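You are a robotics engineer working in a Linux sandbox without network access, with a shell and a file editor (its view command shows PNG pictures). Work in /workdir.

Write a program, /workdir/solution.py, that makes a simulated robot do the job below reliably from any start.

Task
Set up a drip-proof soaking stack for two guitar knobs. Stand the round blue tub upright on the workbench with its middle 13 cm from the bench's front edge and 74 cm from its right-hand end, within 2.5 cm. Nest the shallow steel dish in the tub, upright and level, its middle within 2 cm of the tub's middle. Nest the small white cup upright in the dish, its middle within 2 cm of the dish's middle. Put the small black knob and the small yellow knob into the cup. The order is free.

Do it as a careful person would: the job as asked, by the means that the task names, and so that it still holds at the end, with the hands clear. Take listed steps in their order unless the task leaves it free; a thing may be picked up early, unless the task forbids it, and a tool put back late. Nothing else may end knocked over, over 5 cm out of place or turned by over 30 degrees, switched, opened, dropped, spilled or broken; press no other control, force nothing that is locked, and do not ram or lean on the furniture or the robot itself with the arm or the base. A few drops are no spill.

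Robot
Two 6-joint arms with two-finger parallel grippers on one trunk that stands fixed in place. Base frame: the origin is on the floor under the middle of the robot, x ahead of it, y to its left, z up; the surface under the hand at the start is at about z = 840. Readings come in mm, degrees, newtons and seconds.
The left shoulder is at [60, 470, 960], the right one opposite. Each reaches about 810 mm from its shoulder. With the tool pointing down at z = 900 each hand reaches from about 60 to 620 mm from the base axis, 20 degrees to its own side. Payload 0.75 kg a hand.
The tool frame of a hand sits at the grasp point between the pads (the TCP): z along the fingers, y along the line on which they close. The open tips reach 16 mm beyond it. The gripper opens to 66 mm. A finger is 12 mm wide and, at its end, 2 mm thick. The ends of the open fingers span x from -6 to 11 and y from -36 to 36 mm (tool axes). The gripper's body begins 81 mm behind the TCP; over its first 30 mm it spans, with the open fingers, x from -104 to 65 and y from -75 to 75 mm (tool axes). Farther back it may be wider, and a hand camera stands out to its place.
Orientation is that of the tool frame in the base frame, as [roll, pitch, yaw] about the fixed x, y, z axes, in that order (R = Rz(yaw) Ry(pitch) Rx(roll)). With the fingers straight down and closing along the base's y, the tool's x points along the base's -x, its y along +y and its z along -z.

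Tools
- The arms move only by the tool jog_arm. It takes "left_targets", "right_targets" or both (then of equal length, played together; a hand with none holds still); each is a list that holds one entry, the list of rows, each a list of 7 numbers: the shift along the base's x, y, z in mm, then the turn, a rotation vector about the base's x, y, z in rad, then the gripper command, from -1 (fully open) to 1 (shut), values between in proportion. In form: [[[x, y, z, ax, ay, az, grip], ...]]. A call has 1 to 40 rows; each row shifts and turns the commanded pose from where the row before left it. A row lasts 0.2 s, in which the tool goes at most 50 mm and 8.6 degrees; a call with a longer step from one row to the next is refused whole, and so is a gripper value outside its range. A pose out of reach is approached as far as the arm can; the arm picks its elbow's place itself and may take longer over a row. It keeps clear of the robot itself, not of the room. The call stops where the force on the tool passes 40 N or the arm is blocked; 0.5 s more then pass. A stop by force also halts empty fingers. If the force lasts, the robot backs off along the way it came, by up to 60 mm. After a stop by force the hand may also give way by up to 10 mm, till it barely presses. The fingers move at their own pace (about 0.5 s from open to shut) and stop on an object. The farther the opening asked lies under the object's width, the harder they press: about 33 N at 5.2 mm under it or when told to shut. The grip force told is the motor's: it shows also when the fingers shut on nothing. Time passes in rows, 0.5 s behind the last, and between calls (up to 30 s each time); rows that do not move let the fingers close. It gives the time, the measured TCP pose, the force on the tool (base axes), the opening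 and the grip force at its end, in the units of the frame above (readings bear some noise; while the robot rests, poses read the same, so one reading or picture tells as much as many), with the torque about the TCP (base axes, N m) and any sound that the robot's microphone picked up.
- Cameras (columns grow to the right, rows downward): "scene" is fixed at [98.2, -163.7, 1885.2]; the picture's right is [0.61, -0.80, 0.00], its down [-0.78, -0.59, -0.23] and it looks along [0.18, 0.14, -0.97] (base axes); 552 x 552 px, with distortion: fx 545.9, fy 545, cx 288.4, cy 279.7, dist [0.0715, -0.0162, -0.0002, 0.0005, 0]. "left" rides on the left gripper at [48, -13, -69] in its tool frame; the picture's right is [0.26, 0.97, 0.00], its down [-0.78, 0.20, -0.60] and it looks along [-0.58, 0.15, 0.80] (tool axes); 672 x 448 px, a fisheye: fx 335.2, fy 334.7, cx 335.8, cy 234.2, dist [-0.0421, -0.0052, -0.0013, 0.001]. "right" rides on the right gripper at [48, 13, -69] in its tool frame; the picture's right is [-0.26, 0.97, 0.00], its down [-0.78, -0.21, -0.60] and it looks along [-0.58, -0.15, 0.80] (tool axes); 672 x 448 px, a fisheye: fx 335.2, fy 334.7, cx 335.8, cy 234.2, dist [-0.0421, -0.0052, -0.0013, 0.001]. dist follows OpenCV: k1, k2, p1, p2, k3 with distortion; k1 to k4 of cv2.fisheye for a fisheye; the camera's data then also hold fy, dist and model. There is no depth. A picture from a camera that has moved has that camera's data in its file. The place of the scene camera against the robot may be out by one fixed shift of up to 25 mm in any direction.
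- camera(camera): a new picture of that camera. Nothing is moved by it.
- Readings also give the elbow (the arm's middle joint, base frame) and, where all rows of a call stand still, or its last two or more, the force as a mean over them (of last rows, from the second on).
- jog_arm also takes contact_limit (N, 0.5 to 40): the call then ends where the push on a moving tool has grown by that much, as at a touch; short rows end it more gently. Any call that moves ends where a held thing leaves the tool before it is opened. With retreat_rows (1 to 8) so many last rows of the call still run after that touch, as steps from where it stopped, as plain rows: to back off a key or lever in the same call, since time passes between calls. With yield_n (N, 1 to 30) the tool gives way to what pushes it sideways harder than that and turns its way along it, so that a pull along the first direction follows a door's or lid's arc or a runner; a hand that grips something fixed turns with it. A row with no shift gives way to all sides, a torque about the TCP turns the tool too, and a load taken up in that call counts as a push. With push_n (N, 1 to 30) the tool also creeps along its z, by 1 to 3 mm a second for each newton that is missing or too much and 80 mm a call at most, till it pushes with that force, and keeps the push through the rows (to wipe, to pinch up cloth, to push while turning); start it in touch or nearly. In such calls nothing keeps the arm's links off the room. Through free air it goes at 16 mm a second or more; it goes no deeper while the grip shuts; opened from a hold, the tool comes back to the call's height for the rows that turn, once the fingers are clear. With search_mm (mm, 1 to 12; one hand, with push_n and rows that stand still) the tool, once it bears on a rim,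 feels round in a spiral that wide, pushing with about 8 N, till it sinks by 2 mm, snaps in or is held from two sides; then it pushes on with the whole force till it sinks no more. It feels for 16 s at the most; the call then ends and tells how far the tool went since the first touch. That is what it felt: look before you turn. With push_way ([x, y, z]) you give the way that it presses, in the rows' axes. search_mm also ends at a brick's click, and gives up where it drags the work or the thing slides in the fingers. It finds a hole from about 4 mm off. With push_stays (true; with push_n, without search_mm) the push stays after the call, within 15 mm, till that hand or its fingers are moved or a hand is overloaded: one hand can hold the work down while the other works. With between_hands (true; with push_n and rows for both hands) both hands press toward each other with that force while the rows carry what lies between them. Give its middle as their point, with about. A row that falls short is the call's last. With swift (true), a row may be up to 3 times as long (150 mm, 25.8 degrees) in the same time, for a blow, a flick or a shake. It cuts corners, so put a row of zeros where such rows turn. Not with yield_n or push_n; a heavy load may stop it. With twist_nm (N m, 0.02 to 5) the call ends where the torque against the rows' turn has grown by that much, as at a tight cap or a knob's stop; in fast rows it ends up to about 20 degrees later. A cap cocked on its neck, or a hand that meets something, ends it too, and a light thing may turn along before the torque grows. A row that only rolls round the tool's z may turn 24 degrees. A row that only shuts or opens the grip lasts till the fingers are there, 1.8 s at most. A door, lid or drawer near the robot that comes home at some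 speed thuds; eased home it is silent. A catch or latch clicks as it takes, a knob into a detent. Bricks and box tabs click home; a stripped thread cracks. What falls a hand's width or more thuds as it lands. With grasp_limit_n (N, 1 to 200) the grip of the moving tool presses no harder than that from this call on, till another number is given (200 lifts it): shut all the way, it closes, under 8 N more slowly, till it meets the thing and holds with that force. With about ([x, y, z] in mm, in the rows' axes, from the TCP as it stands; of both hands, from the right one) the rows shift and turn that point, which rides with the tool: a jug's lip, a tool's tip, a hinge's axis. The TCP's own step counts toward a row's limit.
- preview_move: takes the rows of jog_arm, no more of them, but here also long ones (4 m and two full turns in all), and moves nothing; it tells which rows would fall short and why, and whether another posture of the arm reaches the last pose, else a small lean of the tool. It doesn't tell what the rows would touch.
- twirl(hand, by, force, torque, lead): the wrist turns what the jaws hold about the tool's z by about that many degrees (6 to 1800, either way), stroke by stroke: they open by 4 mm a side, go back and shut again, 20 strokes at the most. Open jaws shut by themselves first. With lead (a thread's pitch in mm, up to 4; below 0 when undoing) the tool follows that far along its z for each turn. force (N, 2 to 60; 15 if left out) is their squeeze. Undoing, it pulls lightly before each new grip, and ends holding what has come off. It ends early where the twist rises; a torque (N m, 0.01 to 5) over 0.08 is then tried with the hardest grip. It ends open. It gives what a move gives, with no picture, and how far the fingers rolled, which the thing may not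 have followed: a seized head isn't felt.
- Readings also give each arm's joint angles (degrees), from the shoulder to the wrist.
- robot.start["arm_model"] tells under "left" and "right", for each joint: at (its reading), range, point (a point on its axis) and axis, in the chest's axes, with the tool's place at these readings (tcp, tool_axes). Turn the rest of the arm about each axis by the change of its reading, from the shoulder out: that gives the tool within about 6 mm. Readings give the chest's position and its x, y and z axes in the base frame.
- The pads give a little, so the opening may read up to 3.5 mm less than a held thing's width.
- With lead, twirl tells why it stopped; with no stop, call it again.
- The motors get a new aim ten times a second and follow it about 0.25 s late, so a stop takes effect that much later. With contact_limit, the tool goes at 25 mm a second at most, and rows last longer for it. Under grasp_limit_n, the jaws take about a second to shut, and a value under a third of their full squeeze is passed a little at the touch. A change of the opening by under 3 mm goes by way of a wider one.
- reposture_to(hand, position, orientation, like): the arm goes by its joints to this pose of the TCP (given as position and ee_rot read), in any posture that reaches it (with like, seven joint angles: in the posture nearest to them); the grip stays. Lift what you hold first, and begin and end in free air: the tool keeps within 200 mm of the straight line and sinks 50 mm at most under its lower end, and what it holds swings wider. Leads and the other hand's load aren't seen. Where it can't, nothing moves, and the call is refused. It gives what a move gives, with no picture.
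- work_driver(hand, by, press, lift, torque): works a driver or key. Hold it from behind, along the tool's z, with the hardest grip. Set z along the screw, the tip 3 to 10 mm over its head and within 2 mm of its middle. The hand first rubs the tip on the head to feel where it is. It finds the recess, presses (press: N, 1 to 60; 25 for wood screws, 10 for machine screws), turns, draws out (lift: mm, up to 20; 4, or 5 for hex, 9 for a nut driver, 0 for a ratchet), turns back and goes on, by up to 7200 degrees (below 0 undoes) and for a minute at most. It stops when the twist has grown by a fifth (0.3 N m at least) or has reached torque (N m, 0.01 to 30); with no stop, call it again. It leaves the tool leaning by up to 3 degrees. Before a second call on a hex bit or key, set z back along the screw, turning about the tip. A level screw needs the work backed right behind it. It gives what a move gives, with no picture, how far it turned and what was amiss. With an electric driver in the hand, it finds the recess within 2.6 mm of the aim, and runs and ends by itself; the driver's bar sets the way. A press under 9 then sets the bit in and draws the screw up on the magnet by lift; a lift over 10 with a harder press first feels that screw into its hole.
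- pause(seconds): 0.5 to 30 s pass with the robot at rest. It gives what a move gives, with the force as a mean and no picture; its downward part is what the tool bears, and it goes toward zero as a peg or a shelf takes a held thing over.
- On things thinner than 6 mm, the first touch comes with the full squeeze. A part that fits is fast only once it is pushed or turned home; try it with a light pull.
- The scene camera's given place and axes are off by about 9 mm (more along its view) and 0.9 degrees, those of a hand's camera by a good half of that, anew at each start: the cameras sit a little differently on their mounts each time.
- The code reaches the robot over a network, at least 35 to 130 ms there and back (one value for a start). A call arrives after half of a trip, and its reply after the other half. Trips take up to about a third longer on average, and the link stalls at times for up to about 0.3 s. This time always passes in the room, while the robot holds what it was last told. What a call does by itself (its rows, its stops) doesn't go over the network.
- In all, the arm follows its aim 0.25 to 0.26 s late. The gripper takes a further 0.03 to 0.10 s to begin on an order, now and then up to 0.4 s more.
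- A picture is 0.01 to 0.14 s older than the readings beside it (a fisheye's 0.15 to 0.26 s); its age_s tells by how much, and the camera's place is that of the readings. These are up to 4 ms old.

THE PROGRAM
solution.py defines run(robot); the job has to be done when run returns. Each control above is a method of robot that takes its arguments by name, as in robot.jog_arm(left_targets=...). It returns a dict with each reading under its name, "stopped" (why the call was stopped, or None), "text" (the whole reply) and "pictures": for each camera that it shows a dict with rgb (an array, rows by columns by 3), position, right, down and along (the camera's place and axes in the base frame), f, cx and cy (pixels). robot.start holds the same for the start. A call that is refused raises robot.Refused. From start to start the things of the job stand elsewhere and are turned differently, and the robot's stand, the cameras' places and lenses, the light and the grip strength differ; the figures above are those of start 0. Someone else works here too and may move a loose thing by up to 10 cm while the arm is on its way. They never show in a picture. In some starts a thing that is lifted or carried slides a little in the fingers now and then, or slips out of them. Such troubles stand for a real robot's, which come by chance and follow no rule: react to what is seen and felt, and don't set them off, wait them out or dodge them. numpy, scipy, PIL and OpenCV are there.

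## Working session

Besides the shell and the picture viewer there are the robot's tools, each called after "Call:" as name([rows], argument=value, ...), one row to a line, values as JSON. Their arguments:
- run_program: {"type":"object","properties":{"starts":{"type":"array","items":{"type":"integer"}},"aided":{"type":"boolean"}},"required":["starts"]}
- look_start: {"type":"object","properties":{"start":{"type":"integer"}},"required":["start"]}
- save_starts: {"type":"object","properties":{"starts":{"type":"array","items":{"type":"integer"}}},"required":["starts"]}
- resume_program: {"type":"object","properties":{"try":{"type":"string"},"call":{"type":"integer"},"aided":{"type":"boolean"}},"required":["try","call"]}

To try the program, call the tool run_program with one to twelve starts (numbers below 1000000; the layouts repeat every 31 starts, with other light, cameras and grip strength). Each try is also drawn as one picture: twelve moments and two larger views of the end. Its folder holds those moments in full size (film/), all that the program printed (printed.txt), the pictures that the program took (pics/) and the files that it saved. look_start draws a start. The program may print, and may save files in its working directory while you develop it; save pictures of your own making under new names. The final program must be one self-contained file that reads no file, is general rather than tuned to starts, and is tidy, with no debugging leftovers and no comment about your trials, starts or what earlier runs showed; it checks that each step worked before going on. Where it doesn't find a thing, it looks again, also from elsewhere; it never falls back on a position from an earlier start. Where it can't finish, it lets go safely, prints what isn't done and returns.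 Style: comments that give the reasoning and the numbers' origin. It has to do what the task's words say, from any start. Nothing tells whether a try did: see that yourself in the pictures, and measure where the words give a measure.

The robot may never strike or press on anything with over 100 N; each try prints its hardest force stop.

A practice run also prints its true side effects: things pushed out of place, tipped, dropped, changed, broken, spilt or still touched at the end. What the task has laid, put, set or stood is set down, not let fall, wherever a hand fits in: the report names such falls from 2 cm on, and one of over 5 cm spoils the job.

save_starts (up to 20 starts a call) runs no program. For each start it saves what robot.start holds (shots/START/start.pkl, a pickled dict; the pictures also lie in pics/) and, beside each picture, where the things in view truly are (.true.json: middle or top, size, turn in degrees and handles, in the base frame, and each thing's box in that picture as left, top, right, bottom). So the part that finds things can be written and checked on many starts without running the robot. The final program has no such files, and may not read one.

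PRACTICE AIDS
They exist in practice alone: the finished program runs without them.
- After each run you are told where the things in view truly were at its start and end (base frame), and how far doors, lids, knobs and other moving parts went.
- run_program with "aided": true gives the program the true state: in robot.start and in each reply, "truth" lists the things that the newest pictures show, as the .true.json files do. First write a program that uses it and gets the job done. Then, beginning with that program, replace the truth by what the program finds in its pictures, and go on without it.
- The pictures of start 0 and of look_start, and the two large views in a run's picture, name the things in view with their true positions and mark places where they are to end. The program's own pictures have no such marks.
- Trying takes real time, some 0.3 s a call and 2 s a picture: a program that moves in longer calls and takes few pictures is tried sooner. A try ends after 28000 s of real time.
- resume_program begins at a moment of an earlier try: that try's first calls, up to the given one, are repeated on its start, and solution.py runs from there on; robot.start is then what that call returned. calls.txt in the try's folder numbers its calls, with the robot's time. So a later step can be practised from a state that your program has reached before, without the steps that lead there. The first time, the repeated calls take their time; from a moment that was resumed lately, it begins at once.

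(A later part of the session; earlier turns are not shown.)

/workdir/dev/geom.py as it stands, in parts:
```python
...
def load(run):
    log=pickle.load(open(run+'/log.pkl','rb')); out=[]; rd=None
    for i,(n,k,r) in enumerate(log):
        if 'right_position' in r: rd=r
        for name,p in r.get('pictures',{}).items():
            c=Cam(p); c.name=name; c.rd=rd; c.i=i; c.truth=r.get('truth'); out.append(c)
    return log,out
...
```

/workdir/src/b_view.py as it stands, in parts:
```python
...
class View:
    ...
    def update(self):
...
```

```bash
cd /workdir; cat runs/008_start1/debug.txt | cut -c1-220; cat > dev/calls.py <<'EOF'
import sys,pickle,numpy as np
log=pickle.load(open(sys.argv[1]+'/log.pkl','rb')); a,b=int(sys.argv[2]),int(sys.argv[3]); N={'plastic tub':'tub','steel parts dish':'dish','dosing cup':'cup','spare knob':'knob'}; last={}
for i,(n,k,r) in enumerate(log):
    T={}
    for t in r.get('truth',[]):
        if t['name'] in N: T.setdefault(N[t['name']],[]).append([int(x) for x in t['centre']]+[t.get('tilt')])
    ch={k:v for k,v in T.items() if last.get(k)!=v}; last.update(T)
    if not a<=i<=b: continue
    if n=='jog_arm':
        h=[x for x in k if x.endswith('targets')][0][:-8]
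        print(i,h[0],len(k[h+'_targets'][0]),r[h+'_position'],'F',np.round(r.get(h+'_mean force',r[h+'_force'])).astype(int).tolist(),'gap',r[h+'_finger_gap'],r[h+'_grasp_force'],r['stopped'] or '',ch or '',[l for l in r['text'].split('\n') if 'sound' in l or 'heard' in l] or '')
    else: print(i,n[:3],ch or '')
EOF
python3 dev/calls.py runs/008_start1 21 146
```

```text
 21 reject dish [408.7 216.2 863. ] [0.57, 0.54, 1.0, 1.03]
 21 reject dish [ 96.4 446.6 863. ] [0.5, 0.56, 0.69, 0.97]
 21 reject dish [534.2 168.4 863. ] [0.59, 0.52, 0.61, 0.95]
 21 reject cup [278.2 227.  895. ] [0.46, 0.88, 0.44, 0.87]
 21 reject dish [532.2 171.4 863. ] [0.59, 0.52, 0.61, 0.96]
 21 reject cup [287.4 214.8 895. ] [0.47, 0.9, 0.43, 0.9]
 21 reject cup [659.5 124.4 895. ] [0.59, 0.92, 1.0, 0.87]
 21 reject cup [638.8 141.3 895. ] [0.68, 0.89, 0.65, 0.89]
 21 goal [330.  -20.2 840. ] [('tub', array([367.6, 303.7, 840. ])), ('dish', array([ 363.4, -213.3,  840. ])), ('cup', array([ 247.5, -250.8,  840. ])), ('black knob', array([ 368.6, -370.8,  840. ])), ('yellow knob', a
 21 plan tub [(np.float64(22.5), 'left', -28), (np.float64(21.5), 'left', -28)]
 24   see tub [368.1 303.1 840. ] [0.95, 0.93, 0.62, 1.0]
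 32 pick tub miss [ 0.1  0.1 -1.4]
 34 gap 3.2
 36 gap 3.2
 39 put tub miss [-0.4  0.5 -0.6]
 45 new spot tub [335.3 -12.2 840. ] [0.98, 0.9, 0.82, 1.0] was [329.8 -20.1 840. ]
 45   see tub [335.3 -12.2 840. ] [0.98, 0.9, 0.82, 1.0]
 45   see dish [ 361.7 -205.8  840. ] [0.86, 0.9, 0.67, 1.02]
 45 plan black knob [(np.float64(22.5), 'right', 18), (np.float64(21.5), 'right', 18), (np.float64(20.5), 'right', 18)]
 48   see black knob [ 369.3 -368.1  840. ] [0.07, 0.98, 1.0, 272.25, 0.43, 1.0, 1.0]
 51 pick black knob miss [0.4 0.1 0.4]
 53 gap 21.1
 55 gap 21.1
 59   see dish [ 362.6 -212.3  840. ] [0.59, 1.0, 0.4, 1.04]
 59 before put ['dish']
 66 put black knob miss [1.3 0.4 0.4]
 72   see dish [ 362.3 -210.4  840. ] [0.91, 1.0, 0.74, 1.01]
 72   see cup [ 247.6 -247.4  840. ] [0.93, 1.0, 1.0, 1.0]
 72   see yellow knob [ 278.1 -190.6  840. ] [0.08, 0.98, 0.99, 248.25, 0.38, 1.0, 1.0]
 72 plan yellow knob [(np.float64(13.0), 'right', 32), (np.float64(9.6), 'right', 52), (np.float64(8.5), 'right', -48)]
 75   see dish [ 361.8 -211.5  840. ] [0.87, 0.95, 0.58, 1.02]
 75   see cup [ 247.6 -247.7  840. ] [0.93, 0.93, 1.0, 1.0]
 75   see yellow knob [ 278.2 -190.7  840. ] [0.1, 0.98, 1.0, 283.25, 0.43, 1.0, 1.0]
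 79 pick yellow knob miss [ 0.8 -0.3  0.3]
 81 gap 21.0
 83 gap 21.0
 86   see dish [ 363.  -212.2  840. ] [0.56, 1.0, 0.38, 1.03]
 86 before put ['dish']
 90 put yellow knob miss [-0.2  0.6 -1.3]
 96   see dish [ 362.3 -210.9  840. ] [0.91, 1.0, 0.71, 1.01]
 96   see cup [ 246.8 -247.5  840. ] [0.93, 1.0, 1.0, 1.01]
 96 plan dish [(np.float64(14.5), 'right', 61), (np.float64(13.5), 'right', 61)]
 99   see dish [ 363.5 -211.1  840. ] [0.9, 1.0, 0.85, 0.99]
102 pick dish miss [-0.2  0.   0.4]
104 gap 5.2
106 gap 2.2
109 before put []
117 put dish miss [0.6 0.5 0.5]
123   see tub [333.6 -17.8 840. ] [0.99, 1.0, 0.68, 0.99]
123   see dish [338.3 -19.6 844. ] [0.94, 1.0, 1.0, 1.0]
123 plan cup [(np.float64(22.5), 'right', 50), (np.float64(20.1), 'right', 50), (np.float64(14.5), 'right', 50)]
126   see cup [ 246.7 -247.6  840. ] [0.9, 0.81, 1.0, 1.01]
128 pick cup miss [1.1 0.3 0.6]
130 gap 45.7
132 gap 45.5
135   see tub [333.8 -17.4 840. ] [0.54, 1.0, 0.36, 1.0]
135   see dish [338.9 -18.8 844. ] [0.81, 1.0, 0.51, 1.01]
135 before put ['tub', 'dish']
139 put cup miss [ 0.3 -0.3  1.2]
145   see tub [334.3 -17.2 840. ] [0.98, 1.0, 0.69, 1.0]
145   see dish [339.  -18.5 844. ] [0.96, 1.0, 1.0, 1.01]
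145   see cup [341.5 -18.4 848. ] [0.85, 0.71, 1.0, 0.96]
146 end [329.5 -14.5 840. ] [('tub', array([334.7, -16.7, 840. ])), ('dish', array([339.3, -18.4, 844. ])), ('cup', array([341.8, -18.4, 848. ])), ('black knob', None), ('yellow knob', None)]
21 cam 
22 l 40 [274.7, 329.3, 999.9] F [9, -5, 5] gap 66.0 0.1   
23 l 3 [274.5, 329.4, 999.8] F [7, -6, 4] gap 66.0 0.0   
24 cam 
25 l 3 [274.2, 329.3, 999.6] F [6, -6, 2] gap 39.9 0.1   
26 l 9 [275.6, 357.1, 936.1] F [0, -1, 6] gap 39.9 0.1   
27 l 3 [277.7, 358.0, 940.3] F [5, -4, -2] gap 39.9 0.0   
28 l 11 [281.9, 352.9, 896.0] F [1, 0, 7] gap 39.9 0.2   
29 l 3 [283.8, 352.2, 895.1] F [-9, 3, 0] gap 39.9 0.0   
30 l 3 [286.2, 351.2, 897.2] F [0, -2, -7] gap 39.9 0.0   
31 l 3 [285.9, 351.6, 897.7] F [7, -4, -3] gap 39.9 0.1   
32 l 3 [284.8, 351.7, 895.1] F [2, 1, 5] gap 39.9 0.1   
33 l 3 [284.5, 351.8, 894.8] F [1, 0, 4] gap 3.2 27.7  {'tub': [[369, 313, 877, 1]]} 
34 l 4 [284.5, 351.9, 894.7] F [0, 0, 5] gap 3.2 28.4   
35 l 7 [284.6, 352.7, 917.2] F [0, -2, -11] gap 3.2 28.1  {'tub': [[369, 313, 899, 1]]} 
36 cam 
37 l 26 [283.6, 63.1, 907.8] F [-7, 12, -2] gap 3.2 27.9  {'tub': [[335, -14, 891, 1]]} 
38 l 6 [284.9, 61.0, 899.3] F [1, -2, 5] gap 3.2 28.3  {'tub': [[336, -16, 883, 2]]} 
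39 l 3 [284.3, 62.2, 896.2] F [2, -2, 5] gap 3.2 27.9  {'tub': [[335, -15, 880, 2]]} 
40 cam 
41 l 3 [284.2, 62.3, 895.8] F [1, -2, 4] gap 30.2 0.0  {'tub': [[335, -15, 875, 0]]} 
42 l 7 [282.4, 67.5, 924.2] F [0, 0, -8] gap 30.2 0.0   
43 l 6 [283.9, 66.4, 960.9] F [-1, 0, -8] gap 30.2 0.0   
44 l 22 [317.8, 26.9, 1092.4] F [-13, 20, -12] gap 66.1 0.0   
45 cam 
46 r 25 [357.7, -374.5, 961.9] F [-11, -4, -3] gap 65.9 0.0   
47 r 7 [357.8, -373.8, 915.6] F [2, 0, 7] gap 65.9 0.0   
48 cam 
49 r 3 [357.5, -374.8, 914.3] F [3, 0, 6] gap 44.1 0.1   
50 r 6 [372.4, -368.9, 883.1] F [-12, -5, 1] gap 44.1 0.0   
51 r 7 [373.7, -368.2, 862.6] F [2, 0, 7] gap 44.1 0.2   
52 r 3 [373.0, -367.9, 860.7] F [2, 0, 6] gap 21.1 13.8  {'knob': [[279, -191, 846, 0], [370, -369, 846, 0]]} 
53 r 4 [373.0, -368.0, 860.7] F [3, 0, 7] gap 21.1 14.2   
54 r 7 [372.9, -367.9, 879.9] F [-1, 1, -10] gap 21.1 13.6  {'knob': [[279, -191, 846, 0], [370, -369, 865, 1]]} 
55 cam 
56 l 19 [320.8, 476.5, 1091.1] F [-7, -1, -7] gap 66.1 0.1  {'knob': [[279, -191, 846, 0], [371, -369, 867, 1]]} 
57 r 8 [375.7, -368.5, 956.9] F [1, 1, -9] gap 21.1 13.4  {'knob': [[279, -191, 846, 0], [372, -369, 942, 1]]} 
58 r 14 [231.4, -273.6, 979.6] F [9, 10, 2] gap 21.1 14.6  {'knob': [[279, -191, 846, 0], [228, -276, 965, 1]]} 
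59 cam 
60 r 7 [251.0, -247.1, 954.2] F [-7, -10, -2] gap 21.1 13.5  {'knob': [[279, -191, 846, 0], [247, -250, 940, 0]]} 
61 r 7 [251.8, -245.1, 926.1] F [0, 2, 7] gap 21.1 13.7  {'knob': [[279, -191, 846, 0], [248, -248, 912, 1]]} 
62 r 3 [251.5, -245.2, 924.8] F [0, 1, 7] gap 21.1 13.7  {'knob': [[279, -191, 846, 0], [248, -249, 910, 1]]} 
63 cam 
64 r 8 [249.7, -247.8, 902.7] F [1, 1, 7] gap 21.1 13.6  {'knob': [[279, -191, 846, 0], [247, -251, 888, 1]]} 
65 r 3 [250.7, -245.6, 900.3] F [-7, -10, 1] gap 21.1 13.7  {'knob': [[279, -191, 846, 0], [248, -249, 886, 0]]} 
66 r 3 [252.6, -245.3, 902.6] F [-2, -1, -9] gap 21.1 13.6  {'knob': [[279, -191, 846, 0], [249, -249, 888, 1]]} 
67 cam 
68 r 3 [252.6, -244.8, 903.0] F [0, 1, -8] gap 27.1 0.0  {'knob': [[279, -191, 846, 0], [250, -249, 850, 0]]} 
69 r 7 [251.5, -246.7, 930.2] F [1, 0, -10] gap 27.1 0.0   
70 r 6 [252.3, -245.8, 961.5] F [1, 0, -9] gap 27.1 0.2   
71 r 6 [271.3, -238.8, 963.4] F [-9, -9, -4] gap 66.2 0.1   
72 cam 
73 r 9 [271.5, -196.6, 959.0] F [10, 12, 2] gap 66.2 0.0   
74 r 7 [268.8, -197.1, 916.2] F [0, 2, 6] gap 66.2 0.2   
75 cam 
76 r 3 [268.9, -197.2, 913.7] F [0, 2, 5] gap 43.8 0.0   
77 r 6 [282.3, -187.6, 882.9] F [-9, -10, 1] gap 43.8 0.1   
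78 r 7 [283.7, -188.0, 864.1] F [0, 1, 6] gap 43.8 0.1   
79 r 3 [283.5, -188.6, 862.0] F [1, 2, 6] gap 43.8 0.1   
80 r 3 [282.6, -190.7, 860.0] F [-1, 0, 4] gap 21.0 13.2  {'knob': [[280, -194, 846, 0], [250, -249, 850, 0]]} 
81 r 4 [282.6, -190.6, 860.0] F [-3, -2, 4] gap 21.0 13.0   
82 r 7 [282.5, -187.9, 878.5] F [1, -1, -10] gap 21.0 13.7  {'knob': [[280, -191, 865, 0], [250, -249, 850, 0]]} 
83 cam {'knob': [[280, -190, 865, 0], [250, -249, 850, 0]]}
84 r 8 [284.4, -187.4, 955.2] F [0, 1, -9] gap 21.0 12.9  {'knob': [[282, -190, 941, 0], [250, -249, 850, 0]]} 
85 r 10 [230.9, -271.2, 981.6] F [8, 11, 1] gap 21.0 13.3  {'knob': [[228, -273, 968, 1], [250, -249, 850, 0]]} 
86 cam {'knob': [[228, -273, 967, 1], [250, -249, 850, 0]]}
87 r 7 [249.2, -245.8, 955.7] F [-8, -9, -2] gap 21.0 12.4  {'knob': [[246, -248, 942, 0], [250, -249, 850, 0]]} 
88 r 7 [252.4, -245.7, 924.6] F [0, 1, 7] gap 21.0 12.9  {'knob': [[250, -248, 911, 0], [250, -249, 850, 0]]} 
89 cam 
90 r 8 [251.2, -244.4, 900.4] F [2, 0, 7] gap 21.0 12.6  {'knob': [[249, -247, 887, 0], [250, -249, 850, 0]]} 
91 cam 
92 r 3 [251.1, -244.4, 900.4] F [-3, -2, -1] gap 26.8 0.0  {'cup': [[248, -248, 868, 0]], 'knob': [[247, -242, 863, 0], [249, -248, 850, 0]]} 
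93 r 7 [251.3, -246.8, 930.2] F [0, 1, -10] gap 26.8 0.0  {'cup': [[247, -249, 868, 0]]} 
94 r 5 [252.4, -247.2, 961.5] F [1, 1, -9] gap 26.8 0.0   
95 r 6 [269.9, -237.0, 961.0] F [-9, -10, -4] gap 65.7 0.3   
96 cam 
97 r 31 [364.8, -265.1, 962.6] F [10, 7, 2] gap 65.7 0.1   
98 r 6 [364.3, -267.4, 925.4] F [2, 1, 6] gap 65.7 0.0   
99 cam 
100 r 3 [363.3, -267.3, 924.6] F [2, 2, 6] gap 26.1 0.0   
101 r 7 [334.8, -255.9, 891.9] F [2, 1, 6] gap 26.1 0.1   
102 r 8 [337.5, -251.1, 866.2] F [2, 1, 7] gap 26.1 0.1   
103 r 3 [337.3, -249.5, 865.9] F [3, 3, 8] gap 5.3 27.9  {'dish': [[366, -212, 852, 0]]} 
104 r 4 [337.3, -249.4, 865.8] F [3, 3, 8] gap 5.2 28.2   
105 r 7 [338.9, -252.6, 886.9] F [-1, 2, -7] gap 2.2 28.0  {'dish': [[366, -218, 861, 15]]} 
106 cam 
107 r 10 [337.8, -254.2, 983.1] F [2, 0, -10] gap 2.4 27.8  {'dish': [[364, -220, 954, 19]]} 
108 r 13 [341.5, -73.1, 1006.8] F [-10, -16, -6] gap 2.4 27.9  {'dish': [[369, -41, 979, 18]]} 
109 cam 
110 r 7 [309.0, -51.9, 989.3] F [3, 3, 5] gap 2.4 28.2  {'dish': [[337, -20, 961, 18]]} 
111 r 12 [307.4, -56.0, 906.5] F [1, 3, 6] gap 2.4 28.0  {'dish': [[336, -24, 879, 18]]} 
112 r 3 [307.9, -54.8, 903.4] F [-8, -16, -2] gap 2.4 28.0  {'dish': [[336, -23, 875, 19]]} 
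113 r 3 [309.4, -52.1, 905.3] F [-3, -5, -5] gap 2.4 28.5  {'dish': [[337, -20, 877, 18]]} 
114 cam {'dish': [[338, -20, 877, 18]]}
115 r 11 [309.5, -50.0, 877.2] F [1, 2, 9] gap 3.9 27.8  {'dish': [[339, -16, 859, 5]]} 
116 r 3 [309.2, -52.3, 870.9] F [1, 2, 7] gap 4.9 27.6  {'tub': [[335, -16, 875, 0]], 'dish': [[339, -18, 856, 1]]} 
117 r 3 [309.1, -52.8, 870.5] F [2, 5, 8] gap 5.0 27.8   
118 cam 
119 r 3 [310.2, -52.4, 870.8] F [0, 0, 1] gap 15.8 0.2  {'dish': [[340, -18, 856, 0]]} 
120 r 7 [303.4, -62.6, 888.2] F [2, 4, -8] gap 15.8 0.0  {'tub': [[335, -17, 875, 0]], 'dish': [[339, -19, 856, 0]]} 
121 r 8 [305.1, -60.9, 961.3] F [-1, 0, -8] gap 15.8 0.0   
122 r 21 [339.6, -26.8, 1045.9] F [-15, -25, -12] gap 65.7 0.1   
123 cam 
124 r 13 [230.5, -270.9, 972.6] F [7, 11, 3] gap 65.7 0.1   
125 r 5 [231.3, -269.1, 952.6] F [1, -1, 6] gap 65.7 0.1   
126 cam 
127 r 6 [245.9, -250.6, 923.4] F [-8, -9, -1] gap 65.7 0.1   
128 r 10 [251.4, -244.9, 885.4] F [1, 1, 7] gap 65.7 0.1   
129 r 3 [251.4, -245.1, 884.2] F [0, 0, 7] gap 45.7 13.2  {'cup': [[248, -249, 868, 0]], 'knob': [[248, -242, 863, 0], [249, -248, 850, 0]]} 
130 r 4 [251.4, -245.1, 884.2] F [0, 0, 6] gap 45.7 13.0   
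131 r 7 [249.3, -246.0, 903.3] F [1, 0, -11] gap 45.5 13.2  {'cup': [[246, -250, 886, 0]], 'knob': [[246, -243, 882, 0], [247, -249, 869, 0]]} 
132 cam 
133 r 8 [251.1, -245.3, 978.5] F [2, 1, -10] gap 45.5 13.3  {'cup': [[247, -249, 962, 1]], 'knob': [[247, -242, 957, 1], [248, -248, 944, 1]]} 
134 r 15 [323.2, -42.8, 988.3] F [-10, -17, -6] gap 45.5 13.0  {'cup': [[321, -47, 972, 0]], 'knob': [[320, -41, 967, 0], [322, -46, 955, 0]]} 
135 cam 
136 r 6 [341.6, -15.7, 976.5] F [-11, -20, -6] gap 45.5 13.2  {'cup': [[340, -20, 960, 0]], 'knob': [[338, -14, 956, 0], [341, -19, 943, 0]]} 
137 r 9 [339.3, -14.4, 926.5] F [2, 3, 6] gap 45.5 13.0  {'cup': [[338, -19, 910, 0]], 'knob': [[336, -13, 906, 0], [339, -18, 893, 0]]} 
138 cam {'knob': [[336, -13, 905, 0], [339, -18, 893, 0]]}
139 r 11 [341.1, -14.9, 893.1] F [1, 3, 6] gap 45.5 12.9  {'cup': [[340, -20, 877, 0]], 'knob': [[338, -13, 872, 0], [341, -19, 860, 0]]} 
140 cam 
141 r 3 [341.4, -15.3, 892.9] F [2, 3, 1] gap 65.4 0.0  {'cup': [[340, -20, 876, 0]], 'knob': [[339, -14, 871, 0], [341, -18, 858, 0]]} 
142 r 7 [337.8, -19.5, 912.3] F [0, 0, -8] gap 65.4 0.2   
143 r 7 [340.4, -16.7, 961.3] F [-1, 0, -9] gap 65.4 0.0   
144 r 7 [329.6, -52.8, 1044.8] F [12, 20, 6] gap 65.4 0.0   
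145 cam 
146 r 18 [325.0, -475.9, 1099.1] F [-11, 1, -10] gap 65.4 0.0   
```

View /workdir/runs/008_start1/film.png

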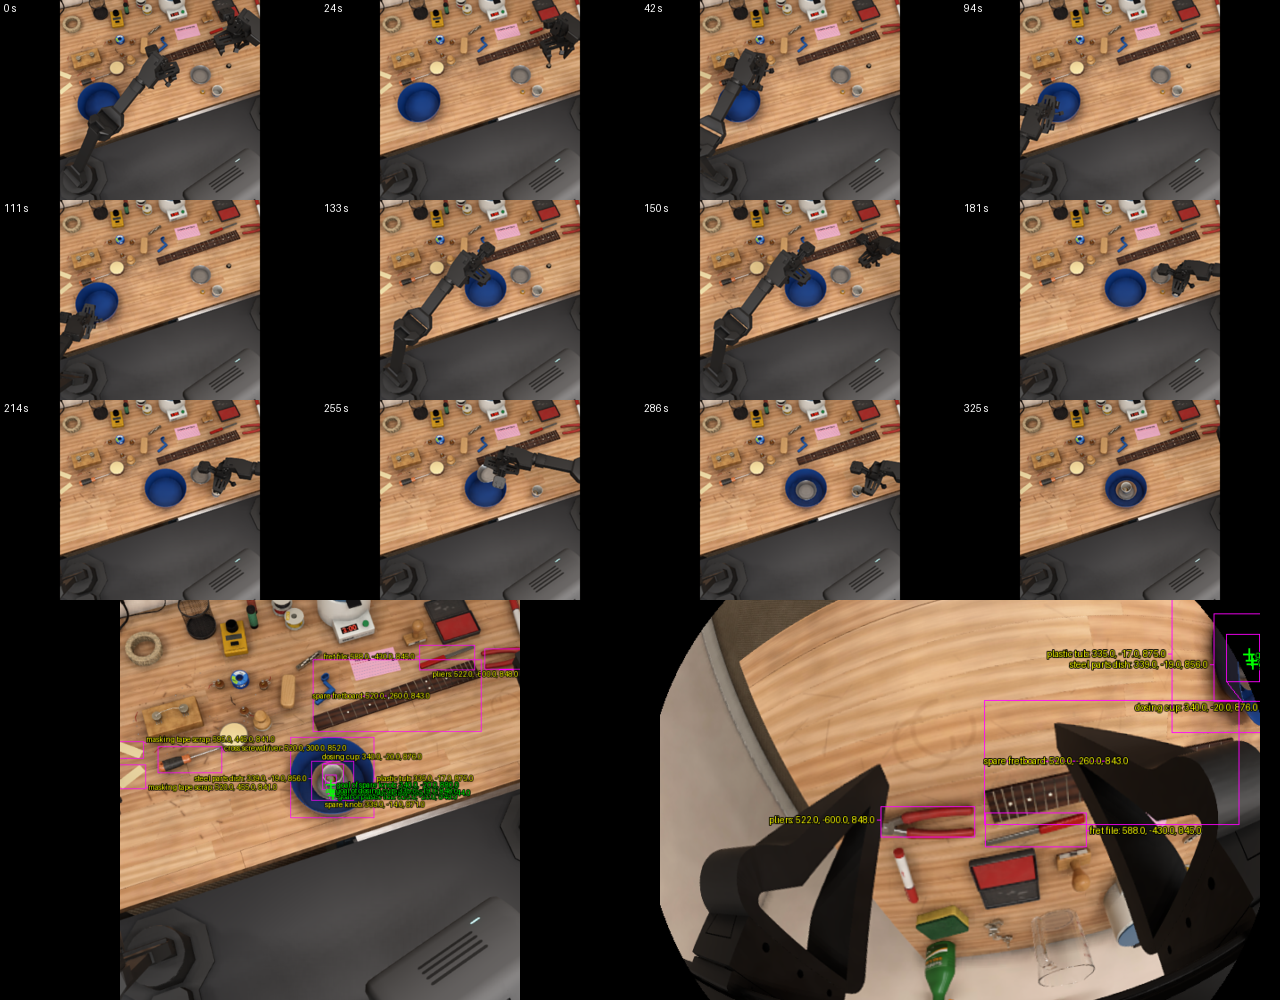

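```bash
cd /workdir/dev; export OMP_NUM_THREADS=1 OPENBLAS_NUM_THREADS=1; cat > pics.py <<'EOF'
import sys,pickle,numpy as np,cv2
log=pickle.load(open(sys.argv[1]+'/log.pkl','rb')); n=int(sys.argv[2]); sc=float(sys.argv[3]); ims=[]
for i in map(int,sys.argv[4:]):
    for p in log[i][2]['pictures'].values():
        im=cv2.resize(p['rgb'][...,::-1],None,fx=sc,fy=sc,interpolation=cv2.INTER_AREA if sc<1 else cv2.INTER_CUBIC); cv2.putText(im,str(i),(5,18),0,0.6,(0,255,0),2); ims.append(im)
while len(ims)%n: ims.append(np.zeros_like(ims[0]))
cv2.imwrite('/workdir/dev/m1.png',np.vstack([np.hstack(ims[k:k+n]) for k in range(0,len(ims),n)]))
EOF
python3 pics.py ../runs/008_start1 4 0.56 24 36 45 48 59 63 67 72 96 99 109 114 123 135 138 145
```

```text
(no output)
```

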